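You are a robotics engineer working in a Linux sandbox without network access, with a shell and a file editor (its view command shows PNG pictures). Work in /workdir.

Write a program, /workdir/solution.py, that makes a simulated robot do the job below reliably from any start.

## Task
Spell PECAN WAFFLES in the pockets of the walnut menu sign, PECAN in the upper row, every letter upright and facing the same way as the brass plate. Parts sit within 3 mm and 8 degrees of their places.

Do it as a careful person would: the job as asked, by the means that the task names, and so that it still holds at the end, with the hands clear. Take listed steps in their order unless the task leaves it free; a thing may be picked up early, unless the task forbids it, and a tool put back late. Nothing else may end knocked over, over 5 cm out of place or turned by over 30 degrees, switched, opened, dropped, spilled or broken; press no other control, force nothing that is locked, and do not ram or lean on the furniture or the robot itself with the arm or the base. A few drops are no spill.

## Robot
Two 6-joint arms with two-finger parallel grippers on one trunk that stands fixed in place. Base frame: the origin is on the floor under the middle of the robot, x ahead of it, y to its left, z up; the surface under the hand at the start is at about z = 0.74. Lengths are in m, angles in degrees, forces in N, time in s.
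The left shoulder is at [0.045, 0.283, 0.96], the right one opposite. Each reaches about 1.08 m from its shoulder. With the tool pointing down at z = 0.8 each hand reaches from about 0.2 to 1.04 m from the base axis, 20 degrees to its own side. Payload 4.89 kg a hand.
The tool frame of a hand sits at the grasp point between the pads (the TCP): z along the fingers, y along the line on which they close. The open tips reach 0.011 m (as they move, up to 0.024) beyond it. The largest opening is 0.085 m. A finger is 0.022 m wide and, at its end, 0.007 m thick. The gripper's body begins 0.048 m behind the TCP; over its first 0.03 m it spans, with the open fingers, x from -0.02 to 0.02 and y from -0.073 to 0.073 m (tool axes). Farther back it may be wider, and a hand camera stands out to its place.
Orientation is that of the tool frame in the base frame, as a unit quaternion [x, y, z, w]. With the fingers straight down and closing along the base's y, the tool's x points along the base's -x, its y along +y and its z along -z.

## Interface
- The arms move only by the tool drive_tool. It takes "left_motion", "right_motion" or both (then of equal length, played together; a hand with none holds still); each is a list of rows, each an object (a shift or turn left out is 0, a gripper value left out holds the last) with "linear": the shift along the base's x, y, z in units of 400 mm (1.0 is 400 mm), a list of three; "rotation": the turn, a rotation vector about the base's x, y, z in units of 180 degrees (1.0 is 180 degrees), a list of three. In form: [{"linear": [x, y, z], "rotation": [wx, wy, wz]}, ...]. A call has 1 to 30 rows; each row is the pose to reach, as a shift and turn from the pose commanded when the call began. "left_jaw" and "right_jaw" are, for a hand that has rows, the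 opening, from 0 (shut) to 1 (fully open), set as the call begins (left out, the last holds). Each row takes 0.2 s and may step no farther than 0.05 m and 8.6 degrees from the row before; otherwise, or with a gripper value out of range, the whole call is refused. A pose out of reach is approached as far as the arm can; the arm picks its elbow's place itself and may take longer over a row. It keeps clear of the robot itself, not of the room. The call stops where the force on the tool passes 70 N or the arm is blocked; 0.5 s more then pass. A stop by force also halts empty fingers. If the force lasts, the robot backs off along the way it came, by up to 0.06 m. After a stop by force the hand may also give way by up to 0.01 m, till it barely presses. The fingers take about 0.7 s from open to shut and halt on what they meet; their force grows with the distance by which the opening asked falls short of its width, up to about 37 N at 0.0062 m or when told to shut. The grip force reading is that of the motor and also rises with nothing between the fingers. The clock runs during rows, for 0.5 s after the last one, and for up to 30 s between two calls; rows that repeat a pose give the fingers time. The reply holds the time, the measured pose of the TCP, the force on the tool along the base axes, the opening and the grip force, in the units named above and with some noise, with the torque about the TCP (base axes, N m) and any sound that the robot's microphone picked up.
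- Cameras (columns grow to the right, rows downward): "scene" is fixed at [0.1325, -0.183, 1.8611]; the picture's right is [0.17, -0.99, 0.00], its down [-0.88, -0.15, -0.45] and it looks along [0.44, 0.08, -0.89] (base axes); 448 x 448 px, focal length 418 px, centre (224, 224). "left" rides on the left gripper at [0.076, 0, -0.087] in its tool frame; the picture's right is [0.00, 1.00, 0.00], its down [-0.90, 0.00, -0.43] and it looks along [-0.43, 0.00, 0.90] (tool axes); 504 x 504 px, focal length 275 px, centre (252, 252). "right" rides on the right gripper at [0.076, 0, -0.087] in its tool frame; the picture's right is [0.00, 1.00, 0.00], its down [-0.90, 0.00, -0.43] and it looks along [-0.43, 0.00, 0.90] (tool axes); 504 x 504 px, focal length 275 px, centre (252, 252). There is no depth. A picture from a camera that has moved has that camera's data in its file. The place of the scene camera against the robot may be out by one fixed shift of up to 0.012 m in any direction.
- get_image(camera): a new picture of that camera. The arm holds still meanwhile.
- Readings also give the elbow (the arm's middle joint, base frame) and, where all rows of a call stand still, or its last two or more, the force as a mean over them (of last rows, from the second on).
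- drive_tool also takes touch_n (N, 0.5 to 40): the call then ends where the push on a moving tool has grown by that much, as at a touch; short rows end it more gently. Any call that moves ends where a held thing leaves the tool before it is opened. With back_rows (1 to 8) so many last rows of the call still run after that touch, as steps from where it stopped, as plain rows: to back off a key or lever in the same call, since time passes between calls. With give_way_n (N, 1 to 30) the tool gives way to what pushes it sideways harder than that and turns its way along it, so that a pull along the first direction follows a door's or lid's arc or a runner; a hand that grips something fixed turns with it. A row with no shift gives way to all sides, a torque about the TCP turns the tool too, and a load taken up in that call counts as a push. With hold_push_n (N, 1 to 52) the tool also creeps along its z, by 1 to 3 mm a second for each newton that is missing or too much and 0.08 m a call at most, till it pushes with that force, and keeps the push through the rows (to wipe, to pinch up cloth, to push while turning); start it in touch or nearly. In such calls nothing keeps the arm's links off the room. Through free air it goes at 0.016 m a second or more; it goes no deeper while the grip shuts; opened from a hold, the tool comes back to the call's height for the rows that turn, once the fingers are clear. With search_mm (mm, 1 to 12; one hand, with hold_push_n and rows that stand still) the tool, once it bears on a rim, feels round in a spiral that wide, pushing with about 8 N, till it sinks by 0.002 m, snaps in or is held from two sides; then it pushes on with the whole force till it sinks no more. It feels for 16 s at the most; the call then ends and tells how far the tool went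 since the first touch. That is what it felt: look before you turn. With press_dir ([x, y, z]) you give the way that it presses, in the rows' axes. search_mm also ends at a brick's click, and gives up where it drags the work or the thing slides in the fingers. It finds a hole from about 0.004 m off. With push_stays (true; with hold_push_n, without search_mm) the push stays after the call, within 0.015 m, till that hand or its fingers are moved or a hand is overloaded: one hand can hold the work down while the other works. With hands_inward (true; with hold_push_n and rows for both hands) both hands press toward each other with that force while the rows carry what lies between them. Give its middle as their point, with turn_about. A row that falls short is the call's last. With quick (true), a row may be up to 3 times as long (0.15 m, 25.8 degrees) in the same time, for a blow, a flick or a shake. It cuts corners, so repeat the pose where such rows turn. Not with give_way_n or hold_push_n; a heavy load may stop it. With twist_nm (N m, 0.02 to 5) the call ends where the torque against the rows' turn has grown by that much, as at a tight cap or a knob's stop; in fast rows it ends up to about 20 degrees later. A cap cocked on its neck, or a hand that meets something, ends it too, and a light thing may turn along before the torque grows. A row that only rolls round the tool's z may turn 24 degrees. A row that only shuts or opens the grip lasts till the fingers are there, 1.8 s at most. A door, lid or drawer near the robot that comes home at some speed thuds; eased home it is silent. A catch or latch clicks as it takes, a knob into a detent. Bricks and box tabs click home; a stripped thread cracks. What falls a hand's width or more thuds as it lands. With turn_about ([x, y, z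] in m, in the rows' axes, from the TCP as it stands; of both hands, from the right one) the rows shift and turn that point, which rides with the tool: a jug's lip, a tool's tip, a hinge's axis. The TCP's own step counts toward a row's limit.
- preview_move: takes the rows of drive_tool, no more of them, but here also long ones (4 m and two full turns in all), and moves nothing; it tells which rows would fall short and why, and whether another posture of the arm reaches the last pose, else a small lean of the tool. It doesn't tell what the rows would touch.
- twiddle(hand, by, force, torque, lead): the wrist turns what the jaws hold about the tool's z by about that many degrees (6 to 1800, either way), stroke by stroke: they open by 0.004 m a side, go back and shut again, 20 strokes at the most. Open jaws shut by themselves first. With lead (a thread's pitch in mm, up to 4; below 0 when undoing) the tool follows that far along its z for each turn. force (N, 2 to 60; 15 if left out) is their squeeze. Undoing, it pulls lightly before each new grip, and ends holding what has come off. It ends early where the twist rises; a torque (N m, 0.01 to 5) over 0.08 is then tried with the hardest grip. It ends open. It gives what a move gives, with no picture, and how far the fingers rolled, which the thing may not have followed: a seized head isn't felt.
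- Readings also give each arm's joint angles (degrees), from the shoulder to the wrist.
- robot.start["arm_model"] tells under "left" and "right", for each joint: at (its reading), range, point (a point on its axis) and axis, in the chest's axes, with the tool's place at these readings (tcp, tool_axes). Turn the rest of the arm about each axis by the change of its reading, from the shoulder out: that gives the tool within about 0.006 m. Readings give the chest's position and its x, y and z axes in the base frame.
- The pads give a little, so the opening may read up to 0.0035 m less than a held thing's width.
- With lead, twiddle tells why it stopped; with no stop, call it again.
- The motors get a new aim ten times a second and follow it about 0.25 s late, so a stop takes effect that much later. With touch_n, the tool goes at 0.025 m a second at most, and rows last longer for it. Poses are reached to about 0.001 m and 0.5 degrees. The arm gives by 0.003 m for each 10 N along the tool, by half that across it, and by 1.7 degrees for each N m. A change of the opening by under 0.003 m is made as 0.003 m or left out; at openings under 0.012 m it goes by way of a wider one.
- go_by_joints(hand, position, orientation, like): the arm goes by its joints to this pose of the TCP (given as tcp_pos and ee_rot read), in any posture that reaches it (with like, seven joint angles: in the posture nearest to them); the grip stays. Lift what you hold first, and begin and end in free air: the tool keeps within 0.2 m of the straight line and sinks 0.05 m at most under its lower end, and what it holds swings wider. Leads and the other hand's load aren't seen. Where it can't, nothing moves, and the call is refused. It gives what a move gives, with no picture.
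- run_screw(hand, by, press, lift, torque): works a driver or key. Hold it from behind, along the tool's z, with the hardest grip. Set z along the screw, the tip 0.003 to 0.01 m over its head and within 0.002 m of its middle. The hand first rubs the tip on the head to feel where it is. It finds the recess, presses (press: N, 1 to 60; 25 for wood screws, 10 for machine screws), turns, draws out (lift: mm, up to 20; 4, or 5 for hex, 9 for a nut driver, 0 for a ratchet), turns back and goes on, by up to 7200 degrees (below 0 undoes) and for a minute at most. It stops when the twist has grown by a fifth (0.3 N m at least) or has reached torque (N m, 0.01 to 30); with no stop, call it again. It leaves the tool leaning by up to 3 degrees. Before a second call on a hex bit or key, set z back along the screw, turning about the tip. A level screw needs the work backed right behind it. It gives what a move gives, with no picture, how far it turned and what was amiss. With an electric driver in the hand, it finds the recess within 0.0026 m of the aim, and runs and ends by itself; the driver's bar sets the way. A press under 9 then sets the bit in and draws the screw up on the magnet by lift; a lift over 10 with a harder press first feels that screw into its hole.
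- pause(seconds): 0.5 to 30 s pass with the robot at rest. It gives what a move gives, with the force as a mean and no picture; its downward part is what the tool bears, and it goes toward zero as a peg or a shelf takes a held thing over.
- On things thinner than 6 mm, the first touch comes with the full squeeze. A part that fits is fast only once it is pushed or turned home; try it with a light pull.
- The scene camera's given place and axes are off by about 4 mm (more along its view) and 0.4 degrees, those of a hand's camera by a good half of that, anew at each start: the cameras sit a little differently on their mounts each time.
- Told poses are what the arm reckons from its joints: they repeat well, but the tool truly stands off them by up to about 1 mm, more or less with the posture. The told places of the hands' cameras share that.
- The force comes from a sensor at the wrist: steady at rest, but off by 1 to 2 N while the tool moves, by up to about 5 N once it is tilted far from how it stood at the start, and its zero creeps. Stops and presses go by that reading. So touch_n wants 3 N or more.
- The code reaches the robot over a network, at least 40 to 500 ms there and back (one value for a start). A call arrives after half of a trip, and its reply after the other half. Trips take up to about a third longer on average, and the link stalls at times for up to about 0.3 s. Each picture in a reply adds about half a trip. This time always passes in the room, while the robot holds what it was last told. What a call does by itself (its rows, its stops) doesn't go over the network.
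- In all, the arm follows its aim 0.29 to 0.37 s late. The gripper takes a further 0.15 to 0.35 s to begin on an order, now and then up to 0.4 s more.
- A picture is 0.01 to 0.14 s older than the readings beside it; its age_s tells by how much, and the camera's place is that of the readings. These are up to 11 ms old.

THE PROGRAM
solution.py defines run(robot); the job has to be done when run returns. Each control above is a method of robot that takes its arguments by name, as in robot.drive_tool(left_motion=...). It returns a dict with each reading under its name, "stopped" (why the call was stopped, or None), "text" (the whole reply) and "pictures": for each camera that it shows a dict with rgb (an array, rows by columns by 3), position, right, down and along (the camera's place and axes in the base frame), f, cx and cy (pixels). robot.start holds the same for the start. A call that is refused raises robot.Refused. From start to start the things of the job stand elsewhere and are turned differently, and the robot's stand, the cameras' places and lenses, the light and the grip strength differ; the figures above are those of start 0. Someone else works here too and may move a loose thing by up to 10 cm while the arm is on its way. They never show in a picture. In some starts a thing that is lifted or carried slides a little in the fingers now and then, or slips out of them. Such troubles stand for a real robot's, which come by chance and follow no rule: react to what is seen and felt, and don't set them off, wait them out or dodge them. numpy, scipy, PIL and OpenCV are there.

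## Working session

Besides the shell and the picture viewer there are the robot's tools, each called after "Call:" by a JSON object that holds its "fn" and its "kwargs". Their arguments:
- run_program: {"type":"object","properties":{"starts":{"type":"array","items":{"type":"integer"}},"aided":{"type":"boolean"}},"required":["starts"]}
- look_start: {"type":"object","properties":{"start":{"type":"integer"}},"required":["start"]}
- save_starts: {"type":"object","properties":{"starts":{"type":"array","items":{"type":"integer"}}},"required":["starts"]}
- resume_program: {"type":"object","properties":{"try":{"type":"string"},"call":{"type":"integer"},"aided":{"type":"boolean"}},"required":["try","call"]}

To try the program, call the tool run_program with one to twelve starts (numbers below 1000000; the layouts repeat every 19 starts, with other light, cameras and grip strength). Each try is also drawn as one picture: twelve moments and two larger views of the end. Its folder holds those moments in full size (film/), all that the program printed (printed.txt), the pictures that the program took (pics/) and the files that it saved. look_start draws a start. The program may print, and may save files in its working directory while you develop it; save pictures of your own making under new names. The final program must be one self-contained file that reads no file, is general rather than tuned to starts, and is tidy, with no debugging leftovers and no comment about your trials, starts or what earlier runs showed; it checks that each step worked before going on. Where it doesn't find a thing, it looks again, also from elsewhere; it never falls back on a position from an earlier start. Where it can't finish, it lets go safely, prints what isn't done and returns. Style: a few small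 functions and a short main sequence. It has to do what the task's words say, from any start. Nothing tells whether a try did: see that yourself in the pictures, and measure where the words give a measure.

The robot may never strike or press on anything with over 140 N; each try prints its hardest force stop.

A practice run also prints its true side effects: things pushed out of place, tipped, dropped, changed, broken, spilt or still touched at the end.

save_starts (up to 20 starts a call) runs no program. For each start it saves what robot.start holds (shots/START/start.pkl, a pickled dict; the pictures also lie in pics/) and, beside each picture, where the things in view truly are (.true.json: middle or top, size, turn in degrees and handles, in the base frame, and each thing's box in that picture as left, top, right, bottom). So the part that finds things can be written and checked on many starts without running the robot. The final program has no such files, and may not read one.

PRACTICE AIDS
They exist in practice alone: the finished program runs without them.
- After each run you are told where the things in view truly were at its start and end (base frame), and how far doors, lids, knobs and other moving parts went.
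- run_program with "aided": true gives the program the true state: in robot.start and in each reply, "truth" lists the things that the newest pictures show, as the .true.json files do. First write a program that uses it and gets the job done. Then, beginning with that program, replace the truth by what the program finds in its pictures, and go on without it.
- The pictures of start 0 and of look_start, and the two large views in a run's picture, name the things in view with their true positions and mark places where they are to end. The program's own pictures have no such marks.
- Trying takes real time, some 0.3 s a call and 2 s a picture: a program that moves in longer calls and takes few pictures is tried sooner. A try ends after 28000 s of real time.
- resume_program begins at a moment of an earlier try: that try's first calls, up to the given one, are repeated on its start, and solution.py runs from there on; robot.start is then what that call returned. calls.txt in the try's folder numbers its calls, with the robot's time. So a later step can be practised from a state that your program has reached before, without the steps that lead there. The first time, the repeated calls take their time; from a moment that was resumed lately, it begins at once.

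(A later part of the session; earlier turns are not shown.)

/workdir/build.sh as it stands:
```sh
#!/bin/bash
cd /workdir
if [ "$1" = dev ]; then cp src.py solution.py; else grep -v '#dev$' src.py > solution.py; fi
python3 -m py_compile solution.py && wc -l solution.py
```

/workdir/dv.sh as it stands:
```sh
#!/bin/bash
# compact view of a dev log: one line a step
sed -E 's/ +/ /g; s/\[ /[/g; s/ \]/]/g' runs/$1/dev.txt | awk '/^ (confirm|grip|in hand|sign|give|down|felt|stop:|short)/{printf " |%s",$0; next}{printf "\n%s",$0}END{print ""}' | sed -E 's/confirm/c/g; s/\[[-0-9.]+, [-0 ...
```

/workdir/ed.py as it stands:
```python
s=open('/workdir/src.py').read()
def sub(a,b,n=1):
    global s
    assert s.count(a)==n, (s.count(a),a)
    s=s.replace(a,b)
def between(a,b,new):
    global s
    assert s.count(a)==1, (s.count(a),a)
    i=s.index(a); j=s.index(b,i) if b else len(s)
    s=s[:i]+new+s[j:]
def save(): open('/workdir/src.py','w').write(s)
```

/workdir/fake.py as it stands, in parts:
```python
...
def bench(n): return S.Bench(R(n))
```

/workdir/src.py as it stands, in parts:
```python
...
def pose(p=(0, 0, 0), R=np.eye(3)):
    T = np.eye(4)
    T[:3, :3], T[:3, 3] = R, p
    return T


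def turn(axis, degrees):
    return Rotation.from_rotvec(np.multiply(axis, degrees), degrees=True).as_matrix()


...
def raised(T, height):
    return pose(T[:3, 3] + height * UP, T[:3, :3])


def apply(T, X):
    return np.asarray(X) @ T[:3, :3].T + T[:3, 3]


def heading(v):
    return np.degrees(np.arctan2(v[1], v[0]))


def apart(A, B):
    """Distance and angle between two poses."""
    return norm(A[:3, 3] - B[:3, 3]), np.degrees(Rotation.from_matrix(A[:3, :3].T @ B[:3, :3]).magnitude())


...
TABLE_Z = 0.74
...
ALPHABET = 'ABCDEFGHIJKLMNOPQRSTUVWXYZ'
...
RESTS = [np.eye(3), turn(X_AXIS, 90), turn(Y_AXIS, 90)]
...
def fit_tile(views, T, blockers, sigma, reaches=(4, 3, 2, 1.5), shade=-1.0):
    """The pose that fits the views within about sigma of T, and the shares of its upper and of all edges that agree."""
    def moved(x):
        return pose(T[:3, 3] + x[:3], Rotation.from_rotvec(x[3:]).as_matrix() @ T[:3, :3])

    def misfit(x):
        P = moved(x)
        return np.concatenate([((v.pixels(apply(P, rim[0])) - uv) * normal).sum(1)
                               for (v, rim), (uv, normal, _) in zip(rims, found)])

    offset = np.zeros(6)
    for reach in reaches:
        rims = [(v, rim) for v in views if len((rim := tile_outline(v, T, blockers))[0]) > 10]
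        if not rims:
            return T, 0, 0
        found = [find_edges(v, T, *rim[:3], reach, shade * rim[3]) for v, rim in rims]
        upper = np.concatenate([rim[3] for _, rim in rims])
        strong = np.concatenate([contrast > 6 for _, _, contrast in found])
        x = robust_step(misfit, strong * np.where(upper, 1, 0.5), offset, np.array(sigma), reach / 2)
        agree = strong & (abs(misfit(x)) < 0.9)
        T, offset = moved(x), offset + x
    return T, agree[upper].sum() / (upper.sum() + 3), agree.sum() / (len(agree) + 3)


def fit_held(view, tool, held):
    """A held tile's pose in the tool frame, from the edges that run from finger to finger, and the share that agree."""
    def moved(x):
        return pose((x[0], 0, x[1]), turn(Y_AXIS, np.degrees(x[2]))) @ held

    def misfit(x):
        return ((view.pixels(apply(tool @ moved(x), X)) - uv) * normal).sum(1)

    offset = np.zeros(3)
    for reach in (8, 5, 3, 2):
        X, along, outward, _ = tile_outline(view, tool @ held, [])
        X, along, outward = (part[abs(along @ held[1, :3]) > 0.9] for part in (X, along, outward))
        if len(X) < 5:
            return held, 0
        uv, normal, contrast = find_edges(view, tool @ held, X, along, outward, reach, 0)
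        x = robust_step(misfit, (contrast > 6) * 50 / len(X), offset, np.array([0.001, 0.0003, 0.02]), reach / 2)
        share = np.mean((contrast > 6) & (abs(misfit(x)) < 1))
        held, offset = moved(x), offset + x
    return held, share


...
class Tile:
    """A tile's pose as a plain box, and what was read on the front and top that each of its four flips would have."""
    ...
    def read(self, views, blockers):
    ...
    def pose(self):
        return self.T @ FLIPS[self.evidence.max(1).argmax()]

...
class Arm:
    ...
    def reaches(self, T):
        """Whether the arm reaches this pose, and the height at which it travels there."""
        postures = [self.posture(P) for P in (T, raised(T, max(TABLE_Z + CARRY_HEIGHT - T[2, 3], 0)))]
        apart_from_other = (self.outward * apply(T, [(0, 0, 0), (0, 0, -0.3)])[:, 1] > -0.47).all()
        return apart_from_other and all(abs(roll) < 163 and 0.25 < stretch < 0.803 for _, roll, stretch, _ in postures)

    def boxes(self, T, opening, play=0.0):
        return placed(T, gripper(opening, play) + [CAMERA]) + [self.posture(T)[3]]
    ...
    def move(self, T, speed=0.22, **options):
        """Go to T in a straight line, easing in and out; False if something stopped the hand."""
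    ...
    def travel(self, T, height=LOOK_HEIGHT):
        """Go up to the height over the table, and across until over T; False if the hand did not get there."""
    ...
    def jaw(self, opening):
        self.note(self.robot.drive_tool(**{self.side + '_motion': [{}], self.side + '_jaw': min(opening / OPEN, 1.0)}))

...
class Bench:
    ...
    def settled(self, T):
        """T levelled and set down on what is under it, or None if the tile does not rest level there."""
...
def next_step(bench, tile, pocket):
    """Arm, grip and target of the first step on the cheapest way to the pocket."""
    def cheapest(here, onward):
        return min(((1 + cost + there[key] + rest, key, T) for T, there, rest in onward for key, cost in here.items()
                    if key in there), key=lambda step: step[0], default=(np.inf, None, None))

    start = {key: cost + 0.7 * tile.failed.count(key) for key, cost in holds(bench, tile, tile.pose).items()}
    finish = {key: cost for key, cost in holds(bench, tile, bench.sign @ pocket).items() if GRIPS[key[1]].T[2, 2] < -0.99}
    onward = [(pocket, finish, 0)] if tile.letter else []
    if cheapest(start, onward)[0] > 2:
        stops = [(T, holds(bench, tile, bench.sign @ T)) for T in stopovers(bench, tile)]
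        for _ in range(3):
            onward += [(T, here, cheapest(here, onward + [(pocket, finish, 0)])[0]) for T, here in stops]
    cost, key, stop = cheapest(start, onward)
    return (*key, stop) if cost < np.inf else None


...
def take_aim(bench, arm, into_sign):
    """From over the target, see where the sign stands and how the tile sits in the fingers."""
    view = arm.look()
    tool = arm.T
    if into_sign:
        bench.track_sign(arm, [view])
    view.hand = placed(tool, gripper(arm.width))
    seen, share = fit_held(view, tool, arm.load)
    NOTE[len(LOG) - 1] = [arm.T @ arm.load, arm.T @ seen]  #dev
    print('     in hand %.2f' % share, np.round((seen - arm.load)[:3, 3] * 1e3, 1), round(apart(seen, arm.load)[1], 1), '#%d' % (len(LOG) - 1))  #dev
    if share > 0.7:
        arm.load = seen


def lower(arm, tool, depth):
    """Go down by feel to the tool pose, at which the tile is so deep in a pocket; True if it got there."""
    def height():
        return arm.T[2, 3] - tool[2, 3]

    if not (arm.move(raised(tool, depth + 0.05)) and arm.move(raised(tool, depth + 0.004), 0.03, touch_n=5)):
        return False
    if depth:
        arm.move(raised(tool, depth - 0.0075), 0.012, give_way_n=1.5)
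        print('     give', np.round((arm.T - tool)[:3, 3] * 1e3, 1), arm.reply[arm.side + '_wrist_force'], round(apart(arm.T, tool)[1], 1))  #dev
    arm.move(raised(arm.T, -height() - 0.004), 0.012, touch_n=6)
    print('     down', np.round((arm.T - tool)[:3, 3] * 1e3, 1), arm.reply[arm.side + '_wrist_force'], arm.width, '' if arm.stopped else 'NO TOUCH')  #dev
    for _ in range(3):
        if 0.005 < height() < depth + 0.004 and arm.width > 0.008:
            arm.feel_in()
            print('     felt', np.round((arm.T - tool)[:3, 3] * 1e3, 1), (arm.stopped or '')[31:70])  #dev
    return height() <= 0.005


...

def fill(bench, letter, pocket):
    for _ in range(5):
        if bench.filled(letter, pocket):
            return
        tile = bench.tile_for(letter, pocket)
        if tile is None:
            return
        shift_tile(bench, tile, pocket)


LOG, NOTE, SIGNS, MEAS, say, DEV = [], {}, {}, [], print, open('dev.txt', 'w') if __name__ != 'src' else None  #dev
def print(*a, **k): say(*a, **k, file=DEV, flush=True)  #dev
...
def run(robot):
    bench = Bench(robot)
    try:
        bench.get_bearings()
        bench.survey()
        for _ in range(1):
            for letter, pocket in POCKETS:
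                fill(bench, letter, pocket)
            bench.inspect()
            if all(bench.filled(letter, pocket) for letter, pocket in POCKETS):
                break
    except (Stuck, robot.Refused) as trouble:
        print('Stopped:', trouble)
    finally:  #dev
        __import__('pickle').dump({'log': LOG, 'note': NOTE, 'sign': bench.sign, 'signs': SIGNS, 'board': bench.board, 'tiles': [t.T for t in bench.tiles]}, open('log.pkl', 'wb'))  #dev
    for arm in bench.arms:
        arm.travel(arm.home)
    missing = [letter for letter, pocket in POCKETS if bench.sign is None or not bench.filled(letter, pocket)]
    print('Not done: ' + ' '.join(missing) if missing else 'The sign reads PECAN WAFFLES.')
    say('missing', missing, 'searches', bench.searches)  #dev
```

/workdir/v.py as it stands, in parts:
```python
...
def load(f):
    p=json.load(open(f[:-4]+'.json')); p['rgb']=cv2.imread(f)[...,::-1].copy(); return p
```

```bash
cd /workdir && ./dv.sh 015_start0 | cut -c1-420 | tail -42
```

```text
find 1.0 #0
cal right .97 [0.6456 -0.1566 .7404] -7.39 [1.5 1.2 -2.3]
cal left .97 [0.6457 -0.1569 .7403] -7.26 [0.2 -3.9 -3.6]
scan #18 B(-13,277,41) a_(-4,473,7) A(-54,344,35) a_(-123,470,7) F(59,277,69) E(59,333,69) E(59,389,69) F(59,221,69)
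scan #24 O(-13,-333,41) P=(-146,-283,7) a_(-108,-477,7) T(59,-333,69) W(59,-389,69) S(59,-277,69) L(-75,-205,35) R(59,-220,69)
 step W(59,-389,69) right grip 2 .014 lean 0 pocket t 134.0 | c .92/0.91 [-0.2 0.4] 0.9 #25 | c .77/0.88 [0.1 0.] 0.2 #26 | grip .0147 37.0 [0.6 1.1 0.1] | sign .51 [-0.5 0.5] .38 total [-0.5 0.5] #27 | ih .86 [-0.6 0. 0.2] 0.3 #27 | give [-1.9 0.4 9.4] 0.4 | down [-1.6 0.4 -0.] .0147  | sign .48 [-0. -0.4] .22 total [-0.5 0.1] #28
find 1.0 #29 | c .92/0.96 [-0.9 0.6] 0.6 #29
 step A(-55,344,35) right grip 2 .014 lean 0 pocket t 190.3 | c .92/0.88 [0.5 0.5] 0.3 #30 | c .77/0.85 [0.3 0.2] 0.3 #31 | grip .0152 37.3 [0.1 0.5 0.3] | sign .69 [-0.3 0.9] .14 total [-0.5 0.8] #32 | ih .86 [0.4 0. -0.3] 0.6 #32 | give [-0.2 0.3 6.5] 0.3 | down [-0.2 0.2 0.4] .0147  | sign .60 [0.1 -0.1] .31 total [-0.3 0.7] #33 | c .92/0.96 [0.4 0.7] 0.4 #33
 step F(59,220,69) right grip 2 .014 lean 0 pocket t 231.9 | c .92/0.87 [0.1 0.9] 1.3 #34 | c .87/0.88 [-0.1 -0.] 0.1 #35 | grip .0152 36.8 [0.3 0.3 -0.2] | sign .78 [0.3 0.6] .32 total [-0.1 1.3] #36 | ih 1.00 [-0.3 0. 0.1] 0.6 #36 | give [-0.1 -0.3 7.] 0.4 | down [-0.4 0. 0.3] .0147  | sign .71 [-0.2 -0.] .06 total [-0.2 1.2] #37 | c .92/0.96 [-0.1 -0.2] 0.0 #37
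 step F(57,276,69) right grip 2 .014 lean 0 pocket t 269.1 | c .92/0.84 [-0.1 0.5] 0.3 #38 | c .92/0.90 [0.3 0.2] 0.1 #39 | grip .0147 36.5 [0. -0.3 0.1] | sign .90 [-0. -0.8] .09 total [-0.3 0.4] #40 | ih .93 [0.3 0. -0.1] 0.8 #40 | give [0.3 0.3 6.7] 0.3 | down [0.3 0.3 0.6] .0147  | sign .75 [0.3 0.1] .02 total [0. 0.5] #41 | c .92/0.96 [0.3 0.4] 0.0 #41
 step L(-73,-206,35) right grip 2 .014 lean 0 pocket t 307.5 | c .92/0.77 [0.4 -0.4] 2.3 #42 | c .67/0.72 [-0.2 0.4] 0.7 #43 | grip .0147 37.0 [0.1 0.3 0.3] | sign .72 [-0. -0.2] .31 total [0. 0.3] #44 | ih .93 [0.5 0. -0.2] 0.6 #44 | give [0. 0.2 6.4] 0.3 | down [0.1 0. 0.3] .0147  | sign .70 [0.1 0.2] .02 total [0.1 0.5] #45 | c .87/0.93 [0. -0.1] 0.3 #45
 step E(57,333,69) left grip 0 .014 lean 0 pocket t 113.1 | c .92/0.94 [0.2 0.1] 0.1 #46 | c .59/0.77 [0.4 -0.1] 0.9 #47 | grip .0152 36.3 [0.4 -0.4 -0.5] | sign .81 [-0.1 -0.3] .07 total [-0.1 0.2] #48 | ih 1.00 [0.3 0. -0.1] 0.6 #48 | give [-0. -0.2 6.2] 0.2 | down [0.5 -0.2 1.] .0147  | sign .79 [-0.1 0.] .14 total [-0.2 0.2] #49 | c .90/0.90 [0.2 -0.5] 0.1 #49
 step S(59,-277,69) right grip 2 .014 lean 0 pocket t 352.8 | c .92/0.81 [0. -0.1] 0.3 #50 | c .85/0.90 [-0.1 0.1] 0.1 #51 | grip .0147 36.6 [-0.4 -0. -0.1] | sign .85 [0.7 0.6] .33 total [0.6 0.9] #52 | ih .79 [0.2 0. 0.] 0.3 #52 | give [-0.2 -0.6 6.4] 0.2 | down [-0.1 -0.2 0.5] .0147  | sign .84 [0.4 0.2] 0.4 total [1. 1.] #53 | c .92/0.96 [0.6 -0.7] 0.3 #53
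 step P=(-143,-286,8) left grip 46 .034 lean 50 stop up 1 t 405.4 | short .08190895374665862 14.631366930079428 | short .08190895374665862 14.631366930079428
 step P=(-143,-286,8) left grip 46 .034 lean 50 stop up 1 t 464.4 | short .08190895374665862 14.631366930079428 | short .08190895374665862 14.631366930079428
 step P=(-143,-286,8) left grip 46 .034 lean 50 stop up 1 t 468.4 | short .08190895374665862 14.631366930079428 | short .08190895374665862 14.631366930079428
 step P=(-143,-286,8) right grip 32 .034 lean 0 stop up 0 t 450.2 | c .96/0.79 [-0.2 -0.1] 0.1 #54 | c .96/0.87 [0.1 0.3] 0.0 #55 | grip .034 36.7 [-0. 0.1 -0.3] | ih .85 [-0. 0. 0.2] 0.8 #56 | down [0.6 0.4 0.3] .034  | c .94/0.82 [0.4 0.5] 0.0 #57
 step P=(-171,-3,8) right grip 46 .034 lean 50 stop up 1 t 528.1 | c .96/0.96 [-0.3 -2.1] 0.4 #58 | c .96/0.96 [0.4 0.6] 0.4 #59 | grip .034 37.0 [0.3 -0.7 0.3] | ih .92 [0. 0. 0.2] 1.8 #60 | down [0. 0.1 0.6] .034  | c .92/0.79 [-0.8 0.9] 0.0 #61
 step E(53,388,69) left grip 24 .034 lean 0 pocket t 484.9 | c .85/0.71 [-0. 0.1] 0.3 #62 | c .62/0.73 [0.2 0.3] 0.1 #63 | grip .034 36.6 [0. 0.1 -0.3] | sign .96 [-1.2 -1.] 0.7 total [-0.2 0.] #64 | ih .67 [2.9 0. -0.1] 4.0 #64 | give [0. -0.5 6.7] 0.5 | down [0. -0.2 0.8] .034  | sign .99 [0.1 -0.1] .03 total [-0.2 -0.1] #65 | c .69/0.79 [-0.1 -0.3] 0.5 #65 | c .89/0.86 [0.6 -1.5] 0.2 #66
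 examined A_(-3,472,8) | c .77/0.83 [0.2 -1.8] 0.1 #67
 examined C_(-122,468,8)
 step C_(-122,468,8) left grip 47 .034 lean 50 stop up 1 t 655.5 | c .96/0.96 [-0.4 2.1] 0.3 #68 | c .76/0.76 [-0. 0.4] 0.0 #69 | grip .034 37.0 [-0.2 0.6 0.4] | ih 1.00 [1.3 0. 0.3] 0.7 #70 | down [0.3 -0.4 -0.] .034  | c .62/0.78 [-0.4 -0.8] 0.7 #71
 step C(-170,199,27) right grip 0 .014 lean 0 pocket t 590.1 | c .87/0.94 [0.5 0.7] 1.1 #72 | c .74/0.87 [-0.4 0.1] 0.6 #73 | grip .0147 36.5 [-0.1 0.5 0.2] | sign 1.00 [-0.1 0.] .27 total [-0.3 -0.] #74 | ih 1.00 [-0.3 0. -0.1] 0.9 #74 | give [0.1 -0.2 7.] 0.2 | down [0.1 -0.1 0.4] .0147  | sign 1.00 [0.5 -0.4] .01 total [0.2 -0.4] #75 | c .92/0.94 [0.4 -0.] 0.2 #75
 step A_(-5,472,8) left grip 47 .034 lean 50 stop up 1 t 722.4 | c .79/0.79 [-1.3 2.3] 0.3 #76 | c .90/0.90 [0.4 -0.6] 0.0 #77 | grip .034 37.1 [-0.9 0.2 -0.1] | ih 1.00 [1.4 0. -0.4] 3.1 #78 | down [0.2 0.3 0.9] .034  | c .74/0.66 [0.9 -0.2] 0.5 #79
 step A(-170,199,27) right grip 0 .014 lean 0 pocket t 783.4 | c .92/0.97 [1.2 0.9] 1.1 #80 | c .72/0.86 [0.1 -0.3] 0.3 #81 | grip .0147 36.2 [-0.1 -0.2 -0.6] | sign 1.00 [-0.4 0.1] .02 total [-0.3 -0.3] #82 | ih .79 [0.2 0. 0.2] 1.2 #82 | give [-0.1 -0.1 5.8] 0.2 | down [0.1 0.1 0.6] .0147  | sign 1.00 [0.4 0.5] .04 total [0.1 0.1] #83 | c .82/0.84 [0.3 -0.8] 0.3 #83 | c .23/0.17 [0.9 2.4] 0.1 #84
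 gone a_(-105,-478,8) [0.08 .09]
scan #88 O(-11,-333,41) T(60,-333,69) a_(-134,-524,8)
 examined a_(-105,-478,8) | c .77/0.79 [1.3 1.9] 0.3 #89
 examined N_(-133,-522,8)
 step N_(-133,-522,8) right grip 47 .034 lean 50 stop up 1 t 940.1 | c .96/0.96 [-2.4 -3.] 0.3 #90 | c .94/0.94 [0.7 0.4] 0.0 #91 | grip .034 36.6 [0.4 -0.1 0.1] | ih 1.00 [0.2 0. 0.2] 1.4 #92 | down [0.3 0.1 0.7] .034  | c .77/0.60 [0.1 -1.3] 0.3 #93
scan #97 B(-14,277,41) W(-29,122,47) A(-27,82,47) F(-28,41,47) F(-28,0,47) P(-171,0,27) E(28,40,81) N(-171,198,27)
 step N(-171,198,27) right grip 2 .014 lean 0 pocket t 1008.2 | c .64/0.64 [0.5 0.] 1.7 #98 | c .72/0.85 [-0. -0.3] 1.1 #99 | grip .0152 36.6 [-0.1 0.5 -0.1] | sign 1.00 [0. 0.7] 0.2 total [0.2 0.8] #100 | ih .93 [-0. 0. 0.1] 0.6 #100 | give [0.3 -0.2 6.8] 0.5 | down [0.3 -0.3 0.6] .0147  | sign .96 [0.2 -0.3] .12 total [0.4 0.5] #101 | c .92/0.96 [0.4 0.6] 0.2 #101 | sign .90 [-0.3 -0.2] .05 total [0.1 0.3] #107
scan #107 R(60,-220,69) W(-28,123,47) A(-28,82,47) F(-28,41,47) F(-28,1,47) L(-28,-41,47) E(-28,-82,47) S(-27,-123,47) P(-171,0,27) E(28,40,81) C(28,-1,81) A(28,-42,81) N(28,-82,81)
Not done: P
```

```bash
cd /workdir; grep -l next_step t*.py; f=$(grep -l next_step t*.py | tail -1); cat $f; nproc; python3 - <<'E'
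import json,glob
f=glob.glob('shots/0/pics/*scene.true.json')[0]
for t in (lambda j: j if isinstance(j,list) else j.get('things',j))(json.load(open(f))):
    if 'tile' in t['name'] and t['centre'][2]<.78: print({k:v for k,v in t.items() if k!='box'})
E
```

```text
t29.py
from ov import *
import fake,time
np.set_printoptions(suppress=True,precision=3)
d=log('015_start0'); b=fake.bench(0); b.sign=b.board=d['board']
t=time.time(); cv2.imencode('.webp', d['log'][5][1]['rgb'], [cv2.IMWRITE_WEBP_QUALITY, 101]); print('webp',time.time()-t)
t=time.time(); v=view(d['log'][54]); print('view',time.time()-t)
tile=S.Tile(d['note'][54][1]); tile.read([v],b.obstacles()); b.tiles=[tile]
T=tile.pose@S.GRIPS[46].T; a=b.arms[1]; print(tile.letter,T)
T=S.raised(T,.74+.17-T[2,3])
s=a.coordinates(a.home); w=a.coordinates(T)-s; print(s,w)
for k in np.linspace(0,1,9):
    q=s+k*w; P=S.pose(q[:3], S.turn(q[3:6], 1) @ S.turn(S.UP, q[6]) @ S.DOWN); p=a.posture(P); print(q[:3],np.array(p[:3]),p[3][0][:3,3])
t=time.time(); S.next_step(b,tile,S.POCKETS[7][1]); print('plan',time.time()-t)
t=time.time(); b.confirm(tile,v); print('confirm',time.time()-t)
print(a.base); m=a.robot.start['arm_model']['left']; print(np.array(m['point']),np.array(m['axis']))
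2
{'name': 'letter a tile', 'centre': [0.702, 0.313, 0.747], 'size': [0.034, 0.015, 0.054], 'yaw': -146.0, 'tilt': 90, 'foot_top_z': [0.74, 0.755]}
{'name': 'letter a tile', 'centre': [0.635, 0.192, 0.775], 'size': [0.034, 0.015, 0.054], 'yaw': -166.0, 'tilt': 0, 'foot_top_z': [0.748, 0.802]}
{'name': 'letter c tile', 'centre': [0.584, 0.324, 0.747], 'size': [0.034, 0.015, 0.054], 'yaw': -164.0, 'tilt': 90, 'foot_top_z': [0.74, 0.755]}
{'name': 'letter l tile', 'centre': [0.545, -0.351, 0.775], 'size': [0.034, 0.015, 0.054], 'yaw': -117.0, 'tilt': 0, 'foot_top_z': [0.748, 0.802]}
{'name': 'letter n tile', 'centre': [0.479, -0.617, 0.747], 'size': [0.034, 0.015, 0.054], 'yaw': -28.0, 'tilt': 90, 'foot_top_z': [0.74, 0.755]}
{'name': 'letter p tile', 'centre': [0.465, -0.419, 0.747], 'size': [0.034, 0.015, 0.054], 'yaw': 76.0, 'tilt': 90, 'foot_top_z': [0.74, 0.755]}
```

```bash
cd /workdir && cat > e.py <<'E'
from ed import *
sub("""        apart_from_other = (self.outward * apply(T, [(0, 0, 0), (0, 0, -0.3)])[:, 1] > -0.47).all()
        return apart_from_other and all(abs(roll) < 163 and 0.25 < stretch < 0.803 for _, roll, stretch, _ in postures)
""","""        apart_from_other = (self.outward * apply(T, [(0, 0, 0), (0, 0, -0.3)])[:, 1] > -0.47).all()
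        return apart_from_other and all(self.outward * plane > -52 and abs(roll) < 163 and 0.25 < stretch < 0.803
                                        for plane, roll, stretch, _ in postures)
""")
sub("cost + 0.7 * tile.failed.count(key)","cost + 1.2 * tile.failed.count(key)")
sub("""def fill(bench, letter, pocket):
    for _ in range(5):""","""def fill(bench, letter, pocket):
    for _ in range(8):""")
save()
E
python3 e.py; cat > t34.py <<'E'
import json,glob,numpy as np,src as S,fake,time,sys
def things(n):
    out=[]
    for f in glob.glob(f'shots/{n}/pics/*.true.json'):
        j=json.load(open(f)); j=j if isinstance(j,list) else j['things']
        for t in j:
            if 'centre' in t and not any(t['name']==o['name'] and np.linalg.norm(np.subtract(t['centre'],o['centre']))<.005 for o in out): out.append(t)
    return out
def world(n):
    th=things(n); b=fake.bench(n)
    sg=[t for t in th if 'sign' in t['name']][0]
    yaw=(sg['yaw']+90+90)%180-90
    b.sign=b.board=S.pose((*sg['centre'][:2],.74),S.turn(S.UP,yaw))
    for t in th:
        if t['name'].endswith('tile'):
            h=np.ptp(t['foot_top_z']); R=S.RESTS[0 if h>.045 else 1 if h>.025 else 2]
            T=S.pose(t['centre'],S.turn(S.UP,t['yaw']+90)@R); T2=b.settled(T)
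            tile=S.Tile(T if T2 is None else T2); tile.name=t['name'][7].upper(); tile.h=h; b.tiles.append(tile)
    return b
def setflip(t,f):
    t.matches[:]=0; t.weights[:]=1; t.seen[:]=1; t.matches[f,:,S.ALPHABET.index(t.name)]=.9
if __name__=='__main__':
  for n in range(int(sys.argv[1]),int(sys.argv[2])):
    b=world(n); o=[]; t0=time.time()
    for t in b.tiles:
        if t.name not in 'PECANWFLS': continue
        T0=t.T; r=''
        for f in ((0,) if t.name in 'EWFS' else (0,3) if t.h>.045 else range(4)):
            t.T=T0; setflip(t,f); pocket=[P for l,P in S.POCKETS if l==t.name][-1]
            if t.name in 'EWFS' and t.pose[:3,0]@b.sign[:3,0]<0: setflip(t,3)
            for k in range(1,7):
                st=S.next_step(b,t,pocket)
                if st is None: r+='X'; break
                if st[2] is pocket: r+=str(k); break
                t.T=b.sign@st[2]@np.linalg.inv(t.pose)@t.T
            else: r+='L'
        t.T=T0; o.append(t.name+{0:'',1:'|',2:'_'}[0 if t.h>.045 else 1 if t.h>.025 else 2]+r)
    print(n,len(b.tiles),b.sign[:2,3].round(2),round(S.heading(b.sign[:3,0])),*o,'%.0fs'%(time.time()-t0),flush=True)
E
(timeout 570 python3 t34.py 0 10 > tmp/a.txt 2>&1 &  timeout 570 python3 t34.py 10 19 > tmp/b.txt 2>&1; wait); cat tmp/a.txt tmp/b.txt
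```

```text
Traceback (most recent call last):
  File "/workdir/t34.py", line 24, in <module>
    b=world(n); o=[]; t0=time.time()
  File "/workdir/t34.py", line 11, in world
    sg=[t for t in th if 'sign' in t['name']][0]
       ~~~~~~~~~~~~~~~~~~~~~~~~~~~~~~~~~~~~~~^^^
IndexError: list index out of range
10 14 [0.67 0.01] 0 A_3223 A11 C11 E1 E1 F1 F1 L11 N11 P11 S1 W1 3s
Traceback (most recent call last):
  File "/workdir/t34.py", line 24, in <module>
    b=world(n); o=[]; t0=time.time()
  File "/workdir/t34.py", line 11, in world
    sg=[t for t in th if 'sign' in t['name']][0]
       ~~~~~~~~~~~~~~~~~~~~~~~~~~~~~~~~~~~~~~^^^
IndexError: list index out of range
```

```bash
cd /workdir && python3 - <<'E'
import t34
for n in range(19):
    th=t34.things(n); print(n,sum('tile' in t['name'] for t in th),[(t['name'],t['centre'][:2],t['yaw']) for t in th if 'tile' not in t['name']][:5])
E
```

```text
0 15 [('left letter holder', [0.707, 0.143], -97.0)]
1 14 [('walnut menu sign', [0.706, -0.037], -89.0), ('sign board', [0.749, -0.036], -89.0)]
2 15 [('left letter holder', [0.637, 0.299], -95.0)]
3 14 [('left letter holder', [0.608, 0.288], -82.0), ('walnut menu sign', [0.626, -0.017], -82.0)]
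4 14 [('walnut menu sign', [0.611, 0.065], -87.0), ('sign board', [0.654, 0.068], -87.0)]
5 16 []
6 15 [('walnut menu sign', [0.649, 0.002], -97.0)]
7 14 [('walnut menu sign', [0.697, 0.009], -88.0), ('sign board', [0.74, 0.011], -88.0)]
8 15 [('right letter holder', [0.652, -0.246], -104.0)]
9 13 [('walnut menu sign', [0.769, -0.061], -79.0), ('left letter holder', [0.731, 0.243], -79.0), ('sign board', [0.811, -0.052], -79.0)]
10 14 [('left letter holder', [0.697, 0.317], -90.0), ('walnut menu sign', [0.674, 0.012], -90.0)]
11 15 [('left letter holder', [0.72, 0.149], -96.0)]
12 14 [('walnut menu sign', [0.659, -0.203], -101.0), ('sign board', [0.701, -0.212], -101.0)]
13 15 [('right letter holder', [0.742, -0.231], -90.0)]
14 14 [('walnut menu sign', [0.777, -0.038], -77.0), ('left letter holder', [0.729, 0.264], -77.0)]
15 15 [('walnut menu sign', [0.798, -0.021], -79.0)]
16 16 []
17 14 [('left letter holder', [0.754, 0.207], -99.0), ('walnut menu sign', [0.686, -0.091], -99.0)]
18 14 [('walnut menu sign', [0.634, -0.182], -102.0), ('sign board', [0.676, -0.191], -102.0)]
```

```bash
cd /workdir && python3 - <<'E'
s=open('t34.py').read()
a=s.index("    sg=[t for"); b=s.index("    for t in th:\n        if t['name'].endswith")
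s=s[:a]+"""    H=[t for t in th if t['name'].endswith('tile') and t['name'][7] in 'efwsbotr']
    yaw=(H[0]['yaw']+180)%180-90; R=S.turn(S.UP,yaw); P=np.array([t['centre'] for t in H])@R
    x=np.mean(P[:,0]-np.where(P[:,2]>.795,.059,-.013)); G=np.outer([1,-1],[.221,.277,.333,.389]).ravel()
    y=min(np.arange(-.4,.4,.0005),key=lambda y:abs(P[:,1,None]-y-G).min(1).sum()+1e-3*abs(y-(P[:,1].min()+P[:,1].max())/2))
    b.sign=b.board=S.pose(R@(x,y,.74),R)
"""+s[b:]
open('t34.py','w').write(s)
E
(timeout 570 python3 t34.py 0 10 > tmp/a.txt 2>&1 &  timeout 570 python3 t34.py 10 19 > tmp/b.txt 2>&1; wait); cat tmp/a.txt tmp/b.txt
```

```text
0 15 [ 0.64 -0.16] -7 A_3223 A11 C_2222 E1 E1 F1 F1 L11 N_2222 P_3333 S1 W1 7s
1 14 [ 0.71 -0.04] 1 A_3223 A11 C11 E1 E1 F1 F1 L11 N11 P|2222 S1 W1 4s
2 15 [ 0.59 -0.  ] -5 A11 A11 C_3223 E1 E1 F1 F1 L11 N11 P11 S1 W1 3s
3 14 [ 0.63 -0.02] 8 A11 A_3223 C11 E1 E1 F1 F1 L11 N11 P11 S1 W1 2s
4 14 [0.61 0.07] 3 A11 A11 C_3223 E1 E1 F1 F1 L11 N_2222 P11 S1 W1 4s
5 16 [0.62 0.04] -3 A_3223 A11 C11 E1 E1 F1 F1 L_3223 N_3333 P11 S1 W1 7s
6 15 [0.65 0.  ] -7 A11 A11 C11 E1 E1 F1 F1 L11 N11 P11 S1 W1 1s
7 14 [0.7  0.01] 2 A11 A_3223 C11 E1 E1 F1 F1 L11 N11 P11 S1 W1 3s
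8 15 [0.7  0.06] -14 A11 A11 C|2332 E1 E1 F1 F1 L11 N_3333 P11 S1 W1 5s
9 13 [ 0.77 -0.06] 11 A_2332 A22 C11 E1 E1 F1 F1 L11 N11 P11 S1 W1 3s
10 14 [0.67 0.01] 0 A_3223 A11 C11 E1 E1 F1 F1 L11 N11 P11 S1 W1 3s
11 15 [ 0.66 -0.15] -6 A11 A_2332 C11 E1 E1 F1 F1 L11 N11 P|3333 S1 W1 5s
12 14 [ 0.66 -0.2 ] -11 A11 A11 C11 E1 E1 F1 F1 L11 N_2332 P11 S1 W1 2s
13 15 [0.72 0.07] 0 A_3223 A11 C|2332 E1 E1 F1 F1 L11 N11 P22 S1 W1 5s
14 14 [ 0.78 -0.04] 13 A_3223 A22 C11 E1 E1 F1 F1 L11 N11 P11 S1 W1 3s
15 15 [ 0.8  -0.02] 11 A22 A22 C11 E1 E1 F1 F1 L11 N11 P22 S1 W1 2s
16 16 [0.75 0.03] -7 A11 A11 C11 E1 E1 F1 F1 L11 N11 P22 S1 W2 1s
17 14 [ 0.68 -0.09] -9 A11 A_3223 C11 E1 E1 F1 F1 L11 N11 P11 S1 W1 3s
18 14 [ 0.63 -0.18] -12 A11 A11 C11 E1 E1 F1 F1 L11 N11 P|3333 S1 W1 3s
```

```bash
cd /workdir && cat > e.py <<'E'
from ed import *
sub("def fit_held(view, tool, held):","def fit_held(view, tool, held, reaches):")
sub("    for reach in (8, 5, 3, 2):\n        X, along","    for reach in reaches:\n        X, along")
between("    seen, share = fit_held(view, tool, arm.load)\n","\n\ndef lower(","""    for reaches in ((3, 2), (8, 5, 3, 2)):
        seen, share = fit_held(view, tool, arm.load, reaches)
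        NOTE[len(LOG) - 1] = [tool @ arm.load, tool @ seen]  #dev
        print('     in hand %.2f' % share, np.round((seen - arm.load)[:3, 3] * 1e3, 1), round(apart(seen, arm.load)[1], 1), '#%d' % (len(LOG) - 1))  #dev
        if share > 0.7:
            arm.load = seen
            return
""")
sub("""def fill(bench, letter, pocket):""","""def retire(arm):
    \"\"\"Lower any tile that is still in the hand until it touches, let go of it, and clear the table.\"\"\"
    if arm.load is not None:
        arm.move(raised(arm.T, TABLE_Z - arm.T[2, 3]), 0.02, touch_n=5)
        arm.jaw(arm.width + 0.009)
    arm.travel(arm.home)


def fill(bench, letter, pocket):""")
sub("""        arm.travel(arm.home)
    missing""","""        retire(arm)
    missing""")
save()
E
cat ed.py; python3 e.py; grep -n -A22 "^def take_aim" src.py; ./build.sh dev
```

```text
s=open('/workdir/src.py').read()
def sub(a,b,n=1):
    global s
    assert s.count(a)==n, (s.count(a),a)
    s=s.replace(a,b)
def between(a,b,new):
    global s
    assert s.count(a)==1, (s.count(a),a)
    i=s.index(a); j=s.index(b,i) if b else len(s)
    s=s[:i]+new+s[j:]
def save(): open('/workdir/src.py','w').write(s)
870:def take_aim(bench, arm, into_sign):
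871-    """From over the target, see where the sign stands and how the tile sits in the fingers."""
872-    view = arm.look()
873-    tool = arm.T
874-    if into_sign:
875-        bench.track_sign(arm, [view])
876-    view.hand = placed(tool, gripper(arm.width))
877-    for reaches in ((3, 2), (8, 5, 3, 2)):
878-        seen, share = fit_held(view, tool, arm.load, reaches)
879-        NOTE[len(LOG) - 1] = [tool @ arm.load, tool @ seen]  #dev
880-        print('     in hand %.2f' % share, np.round((seen - arm.load)[:3, 3] * 1e3, 1), round(apart(seen, arm.load)[1], 1), '#%d' % (len(LOG) - 1))  #dev
881-        if share > 0.7:
882-            arm.load = seen
883-            return
884-
885-
886-def lower(arm, tool, depth):
887-    """Go down by feel to the tool pose, at which the tile is so deep in a pocket; True if it got there."""
888-    def height():
889-        return arm.T[2, 3] - tool[2, 3]
890-
891-    if not (arm.move(raised(tool, depth + 0.05)) and arm.move(raised(tool, depth + 0.004), 0.03, touch_n=5)):
892-        return False
994 solution.py
```

Call:
{"fn": "run_program", "kwargs": {"starts": [39,40,42,43,46,47,49,53]}}

```text
start 39: the program ran to its end; ended at 941 s after 443 calls; force stops 0; side effects: none; picture: runs/016_start39/film.png
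truly, at the start (base frame, m): letter a tile middle [0.701, 0.445, 0.747], turned 165.0 degrees; letter a tile middle [0.767, 0.407, 0.767], turned -4.0 degrees; letter c tile middle [0.657, 0.301, 0.775], turned 94.0 degrees; letter e tile middle [0.758, 0.353, 0.809], turned -89.0 degrees; letter e tile middle [0.759, 0.297, 0.809], turned -89.0 degrees; letter f tile middle [0.76, 0.241, 0.809], turned -89.0 degrees; letter f tile middle [0.761, 0.185, 0.809], turned -89.0 degrees; letter l tile middle [0.697, -0.258, 0.781], turned -89.0 degrees; letter n tile middle [0.63, -0.292, 0.775], turned 110.0 degrees; letter p tile middle [0.59, -0.39, 0.757], turned -27.0 degrees; letter s tile middle [0.77, -0.313, 0.809], turned -89.0 degrees; letter w tile middle [0.772, -0.425, 0.809], turned -89.0 degrees; letter b tile middle [0.688, 0.24, 0.781], turned -89.0 degrees; left letter holder middle [0.724, 0.269, 0.77], turned -89.0 degrees; letter r tile middle [0.769, -0.257, 0.809], turned -89.0 degrees; walnut menu sign middle [0.706, -0.037, 0.778], turned -89.0 degrees
truly, at the end (base frame, m): letter a tile middle [0.735, -0.076, 0.821], turned -89.0 degrees; letter a tile middle [0.676, 0.044, 0.787], turned -89.0 degrees; letter c tile middle [0.734, -0.036, 0.821], turned -89.0 degrees; letter e tile middle [0.733, 0.005, 0.821], turned -88.0 degrees; letter e tile middle [0.68, -0.118, 0.787], turned -89.0 degrees; letter f tile middle [0.678, -0.037, 0.787], turned -89.0 degrees; letter f tile middle [0.678, 0.005, 0.787], turned -89.0 degrees; letter l tile middle [0.678, -0.078, 0.787], turned -89.0 degrees; letter n tile middle [0.736, -0.118, 0.821], turned -89.0 degrees; letter p tile middle [0.733, 0.045, 0.821], turned -89.0 degrees; letter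 s tile middle [0.68, -0.159, 0.787], turned -89.0 degrees; letter w tile middle [0.675, 0.085, 0.787], turned -89.0 degrees
missing [] searches 1

start 40: the program ran to its end; ended at 829 s after 353 calls; force stops 0; side effects: none; picture: runs/016_start40/film.png
truly, at the start (base frame, m): letter a tile middle [0.558, 0.244, 0.775], turned 71.0 degrees; letter a tile middle [0.561, 0.316, 0.775], turned -64.0 degrees; letter c tile middle [0.665, 0.454, 0.747], turned -149.0 degrees; letter e tile middle [0.679, 0.379, 0.809], turned -95.0 degrees; letter e tile middle [0.675, 0.324, 0.809], turned -95.0 degrees; letter f tile middle [0.67, 0.268, 0.809], turned -95.0 degrees; letter f tile middle [0.666, 0.212, 0.809], turned -95.0 degrees; letter l tile middle [0.559, -0.223, 0.781], turned -95.0 degrees; letter n tile middle [0.465, -0.235, 0.767], turned -17.0 degrees; letter p tile middle [0.541, -0.467, 0.767], turned 70.0 degrees; letter s tile middle [0.626, -0.284, 0.809], turned -95.0 degrees; letter w tile middle [0.617, -0.396, 0.809], turned -95.0 degrees; letter b tile middle [0.598, 0.273, 0.781], turned -95.0 degrees; letter r tile middle [0.631, -0.229, 0.809], turned -95.0 degrees; left letter holder middle [0.637, 0.299, 0.77], turned -95.0 degrees; letter t tile middle [0.622, -0.34, 0.809], turned -95.0 degrees
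truly, at the end (base frame, m): letter a tile middle [0.571, 0.081, 0.787], turned -95.0 degrees; letter a tile middle [0.616, -0.047, 0.821], turned -95.0 degrees; letter c tile middle [0.619, -0.006, 0.821], turned -95.0 degrees; letter e tile middle [0.622, 0.035, 0.821], turned -95.0 degrees; letter e tile middle [0.555, -0.083, 0.787], turned -95.0 degrees; letter f tile middle [0.564, -0.001, 0.787], turned -96.0 degrees; letter f tile middle [0.566, 0.04, 0.787], turned -95.0 degrees; letter l tile middle [0.559, -0.043, 0.787], turned -94.0 degrees; letter n tile middle [0.612, -0.088, 0.821], turned -96.0 degrees; letter p tile middle [0.626, 0.074, 0.821], turned -95.0 degrees; letter s tile middle [0.553, -0.124, 0.787], turned -95.0 degrees; letter w tile middle [0.574, 0.12, 0.787], turned -95.0 degrees
missing [] searches 0

start 42: the program ran to its end; ended at 878 s after 392 calls; force stops 0; side effects: none; picture: runs/016_start42/film.png
truly, at the start (base frame, m): letter a tile middle [0.506, 0.513, 0.767], turned -153.0 degrees; letter a tile middle [0.58, 0.397, 0.781], turned -87.0 degrees; letter c tile middle [0.627, 0.551, 0.747], turned -179.0 degrees; letter e tile middle [0.649, 0.457, 0.809], turned -87.0 degrees; letter e tile middle [0.652, 0.401, 0.809], turned -87.0 degrees; letter f tile middle [0.655, 0.345, 0.809], turned -87.0 degrees; letter f tile middle [0.658, 0.289, 0.809], turned -87.0 degrees; letter l tile middle [0.562, -0.142, 0.775], turned 176.0 degrees; letter n tile middle [0.546, -0.412, 0.747], turned -176.0 degrees; letter p tile middle [0.541, -0.189, 0.775], turned 147.0 degrees; letter s tile middle [0.685, -0.208, 0.809], turned -87.0 degrees; letter w tile middle [0.691, -0.32, 0.809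], turned -87.0 degrees; letter b tile middle [0.583, 0.341, 0.781], turned -87.0 degrees; left letter holder middle [0.618, 0.371, 0.77], turned -87.0 degrees; walnut menu sign middle [0.611, 0.065, 0.778], turned -87.0 degrees; letter r tile middle [0.682, -0.152, 0.809], turned -87.0 degrees
truly, at the end (base frame, m): letter a tile middle [0.639, 0.026, 0.821], turned -87.0 degrees; letter a tile middle [0.578, 0.145, 0.787], turned -88.0 degrees; letter c tile middle [0.638, 0.065, 0.821], turned -87.0 degrees; letter e tile middle [0.635, 0.107, 0.821], turned -87.0 degrees; letter e tile middle [0.586, -0.019, 0.787], turned -87.0 degrees; letter f tile middle [0.582, 0.064, 0.787], turned -88.0 degrees; letter f tile middle [0.58, 0.104, 0.787], turned -88.0 degrees; letter l tile middle [0.584, 0.022, 0.787], turned -88.0 degrees; letter n tile middle [0.642, -0.016, 0.821], turned -88.0 degrees; letter p tile middle [0.634, 0.147, 0.821], turned -88.0 degrees; letter s tile middle [0.586, -0.059, 0.787], turned -88.0 degrees; letter w tile middle [0.576, 0.185, 0.787], turned -88.0 degrees
missing [] searches 1

start 43: the program ran to its end; ended at 453 s after 248 calls; force stops 0; side effects: none; picture: runs/016_start43/film.png
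truly, at the start (base frame, m): letter a tile middle [0.572, 0.507, 0.747], turned 169.0 degrees; letter a tile middle [0.626, 0.378, 0.781], turned -93.0 degrees; letter c tile middle [0.579, 0.241, 0.775], turned -47.0 degrees; letter e tile middle [0.7, 0.43, 0.809], turned -93.0 degrees; letter e tile middle [0.698, 0.374, 0.809], turned -93.0 degrees; letter f tile middle [0.695, 0.319, 0.809], turned -93.0 degrees; letter f tile middle [0.692, 0.263, 0.809], turned -93.0 degrees; letter l tile middle [0.486, -0.189, 0.747], turned 107.0 degrees; letter n tile middle [0.456, -0.356, 0.747], turned 81.0 degrees; letter p tile middle [0.543, -0.367, 0.775], turned -92.0 degrees; letter s tile middle [0.668, -0.235, 0.809], turned -93.0 degrees; letter w tile middle [0.662, -0.347, 0.809], turned -93.0 degrees; letter r tile middle [0.67, -0.179, 0.809], turned -93.0 degrees; walnut menu sign middle [0.623, 0.045, 0.778], turned -93.0 degrees; letter b tile middle [0.623, 0.322, 0.781], turned -93.0 degrees; letter t tile middle [0.665, -0.291, 0.809], turned -93.0 degrees
truly, at the end (base frame, m): letter a tile middle [0.572, 0.507, 0.747], turned 169.0 degrees; letter a tile middle [0.599, 0.125, 0.787], turned -93.0 degrees; letter c tile middle [0.579, 0.241, 0.775], turned -47.0 degrees; letter e tile middle [0.7, 0.43, 0.809], turned -93.0 degrees; letter e tile middle [0.698, 0.374, 0.809], turned -93.0 degrees; letter f tile middle [0.695, 0.319, 0.809], turned -93.0 degrees; letter f tile middle [0.404, 0.057, 0.767], turned -93.0 degrees; letter l tile middle [0.486, -0.189, 0.747], turned 107.0 degrees; letter n tile middle [0.456, -0.356, 0.747], turned 81.0 degrees; letter p tile middle [0.543, -0.367, 0.775], turned -92.0 degrees; letter s tile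 middle [0.668, -0.235, 0.809], turned -93.0 degrees; letter w tile middle [0.602, 0.165, 0.787], turned -93.0 degrees
missing ['F', 'F', 'L', 'E', 'S', 'P', 'E', 'C', 'A', 'N'] searches 0

start 46: the program ran to its end; ended at 931 s after 421 calls; force stops 0; side effects: none; picture: runs/016_start46/film.png
truly, at the start (base frame, m): letter a tile middle [0.712, 0.311, 0.775], turned 6.0 degrees; letter a tile middle [0.7, 0.247, 0.775], turned 34.0 degrees; letter c tile middle [0.819, 0.513, 0.757], turned 98.0 degrees; letter e tile middle [0.857, 0.418, 0.809], turned -104.0 degrees; letter e tile middle [0.843, 0.364, 0.809], turned -104.0 degrees; letter f tile middle [0.83, 0.31, 0.809], turned -104.0 degrees; letter f tile middle [0.816, 0.255, 0.809], turned -104.0 degrees; letter l tile middle [0.637, -0.155, 0.781], turned -104.0 degrees; letter n tile middle [0.484, -0.287, 0.747], turned 116.0 degrees; letter p tile middle [0.578, -0.355, 0.775], turned -7.0 degrees; letter s tile middle [0.693, -0.227, 0.809], turned -104.0 degrees; letter w tile middle [0.665, -0.336, 0.809], turned -104.0 degrees; letter r tile middle [0.707, -0.173, 0.809], turned -104.0 degrees; letter b tile middle [0.76, 0.327, 0.781], turned -104.0 degrees; letter o tile middle [0.61, -0.264, 0.781], turned -104.0 degrees; letter t tile middle [0.679, -0.282, 0.809], turned -104.0 degrees
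truly, at the end (base frame, m): letter a tile middle [0.724, 0.006, 0.821], turned -105.0 degrees; letter a tile middle [0.702, 0.138, 0.787], turned -105.0 degrees; letter c tile middle [0.734, 0.045, 0.821], turned -105.0 degrees; letter e tile middle [0.745, 0.085, 0.821], turned -105.0 degrees; letter e tile middle [0.66, -0.019, 0.787], turned -105.0 degrees; letter f tile middle [0.68, 0.06, 0.787], turned -105.0 degrees; letter f tile middle [0.692, 0.1, 0.787], turned -105.0 degrees; letter l tile middle [0.67, 0.02, 0.787], turned -105.0 degrees; letter n tile middle [0.714, -0.033, 0.821], turned -105.0 degrees; letter p tile middle [0.756, 0.124, 0.821], turned -105.0 degrees; letter s tile middle [0.649, -0.058, 0.787], turned -105.0 degrees; letter w tile middle [0.712, 0.179, 0.787], turned -105.0 degrees
missing [] searches 1

start 47: the program ran to its end; ended at 713 s after 365 calls; force stops 0; side effects: none; picture: runs/016_start47/film.png
truly, at the start (base frame, m): letter a tile middle [0.658, 0.414, 0.747], turned 9.0 degrees; letter a tile middle [0.69, 0.263, 0.781], turned -79.0 degrees; letter c tile middle [0.669, 0.167, 0.775], turned 106.0 degrees; letter e tile middle [0.749, 0.332, 0.809], turned -79.0 degrees; letter e tile middle [0.76, 0.277, 0.809], turned -79.0 degrees; letter f tile middle [0.771, 0.223, 0.809], turned -79.0 degrees; letter f tile middle [0.782, 0.168, 0.809], turned -79.0 degrees; letter l tile middle [0.799, -0.28, 0.781], turned -79.0 degrees; letter n tile middle [0.81, -0.335, 0.781], turned -79.0 degrees; letter p tile middle [0.774, -0.384, 0.775], turned -162.0 degrees; letter s tile middle [0.881, -0.321, 0.809], turned -79.0 degrees; letter w tile middle [0.903, -0.43, 0.809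], turned -79.0 degrees; letter b tile middle [0.701, 0.208, 0.781], turned -79.0 degrees; left letter holder middle [0.731, 0.243, 0.77], turned -79.0 degrees; walnut menu sign middle [0.769, -0.061, 0.778], turned -79.0 degrees; sign board middle [0.811, -0.052, 0.744], turned -79.0 degrees
truly, at the end (base frame, m): letter a tile middle [0.803, -0.095, 0.821], turned -78.0 degrees; letter a tile middle [0.725, 0.014, 0.787], turned -79.0 degrees; letter c tile middle [0.796, -0.055, 0.821], turned -78.0 degrees; letter e tile middle [0.788, -0.014, 0.821], turned -79.0 degrees; letter e tile middle [0.756, -0.146, 0.787], turned -78.0 degrees; letter f tile middle [0.741, -0.066, 0.787], turned -78.0 degrees; letter f tile middle [0.733, -0.025, 0.787], turned -78.0 degrees; letter l tile middle [0.749, -0.106, 0.787], turned -79.0 degrees; letter n tile middle [0.812, -0.135, 0.821], turned -79.0 degrees; letter p tile middle [0.78, 0.025, 0.821], turned -78.0 degrees; letter s tile middle [0.766, -0.186, 0.787], turned -78.0 degrees; letter w tile middle [0.717, 0.054, 0.787], turned -78.0 degrees
missing [] searches 0

start 49: the program ran to its end; ended at 879 s after 421 calls; force stops 0; side effects: none; picture: runs/016_start49/film.png
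truly, at the start (base frame, m): letter a tile middle [0.646, 0.2, 0.775], turned -47.0 degrees; letter a tile middle [0.665, 0.316, 0.747], turned -20.0 degrees; letter c tile middle [0.579, -0.013, 0.767], turned 87.0 degrees; letter e tile middle [0.764, 0.229, 0.809], turned -96.0 degrees; letter e tile middle [0.758, 0.173, 0.809], turned -96.0 degrees; letter f tile middle [0.752, 0.118, 0.809], turned -96.0 degrees; letter f tile middle [0.746, 0.062, 0.809], turned -96.0 degrees; letter l tile middle [0.581, -0.353, 0.775], turned -76.0 degrees; letter n tile middle [0.543, -0.459, 0.775], turned 106.0 degrees; letter p tile middle [0.511, -0.396, 0.757], turned -165.0 degrees; letter s tile middle [0.692, -0.433, 0.809], turned -96.0 degrees; letter w tile middle [0.68, -0.545, 0.809], turned -96.0 degrees; letter r tile middle [0.698, -0.378, 0.809], turned -96.0 degrees; letter b tile middle [0.68, 0.125, 0.781], turned -96.0 degrees; walnut menu sign middle [0.664, -0.151, 0.778], turned -96.0 degrees; sign board middle [0.707, -0.156, 0.744], turned -96.0 degrees
truly, at the end (base frame, m): letter a tile middle [0.644, -0.066, 0.787], turned -96.0 degrees; letter a tile middle [0.688, -0.195, 0.821], turned -96.0 degrees; letter c tile middle [0.692, -0.154, 0.821], turned -96.0 degrees; letter e tile middle [0.696, -0.113, 0.821], turned -96.0 degrees; letter e tile middle [0.627, -0.229, 0.787], turned -96.0 degrees; letter f tile middle [0.636, -0.148, 0.787], turned -96.0 degrees; letter f tile middle [0.64, -0.107, 0.787], turned -96.0 degrees; letter l tile middle [0.632, -0.189, 0.787], turned -96.0 degrees; letter n tile middle [0.682, -0.235, 0.821], turned -96.0 degrees; letter p tile middle [0.7, -0.074, 0.821], turned -96.0 degrees; letter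 s tile middle [0.623, -0.27, 0.787], turned -96.0 degrees; letter w tile middle [0.649, -0.027, 0.787], turned -96.0 degrees; letter o tile middle [0.615, -0.481, 0.781], turned -96.0 degrees
missing [] searches 1

start 53: the program ran to its end; ended at 1009 s after 445 calls; force stops 0; side effects: none; picture: runs/016_start53/film.png
truly, at the start (base frame, m): letter a tile middle [0.661, 0.387, 0.775], turned 159.0 degrees; letter a tile middle [0.723, 0.304, 0.781], turned -79.0 degrees; letter c tile middle [0.679, 0.3, 0.775], turned 124.0 degrees; letter e tile middle [0.784, 0.372, 0.809], turned -79.0 degrees; letter e tile middle [0.794, 0.317, 0.809], turned -79.0 degrees; letter f tile middle [0.804, 0.262, 0.809], turned -79.0 degrees; letter f tile middle [0.815, 0.207, 0.809], turned -79.0 degrees; letter l tile middle [0.825, -0.241, 0.781], turned -79.0 degrees; letter n tile middle [0.766, -0.321, 0.775], turned 2.0 degrees; letter p tile middle [0.848, -0.485, 0.767], turned -138.0 degrees; letter s tile middle [0.906, -0.282, 0.809], turned -79.0 degrees; letter w tile middle [0.927, -0.392, 0.809], turned -79.0 degrees; letter b tile middle [0.734, 0.249, 0.781], turned -79.0 degrees; left letter holder middle [0.764, 0.283, 0.77], turned -79.0 degrees; walnut menu sign middle [0.798, -0.021, 0.778], turned -79.0 degrees
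truly, at the end (base frame, m): letter a tile middle [0.832, -0.056, 0.821], turned -80.0 degrees; letter a tile middle [0.755, 0.054, 0.787], turned -79.0 degrees; letter c tile middle [0.824, -0.016, 0.821], turned -79.0 degrees; letter e tile middle [0.818, 0.024, 0.821], turned -79.0 degrees; letter e tile middle [0.785, -0.106, 0.787], turned -79.0 degrees; letter f tile middle [0.77, -0.026, 0.787], turned -79.0 degrees; letter f tile middle [0.763, 0.014, 0.787], turned -79.0 degrees; letter l tile middle [0.778, -0.066, 0.787], turned -79.0 degrees; letter n tile middle [0.839, -0.096, 0.821], turned -79.0 degrees; letter p tile middle [0.809, 0.064, 0.821], turned -79.0 degrees; letter s tile middle [0.792, -0.146, 0.787], turned -79.0 degrees; letter w tile middle [0.748, 0.094, 0.787], turned -80.0 degrees
missing [] searches 4
```

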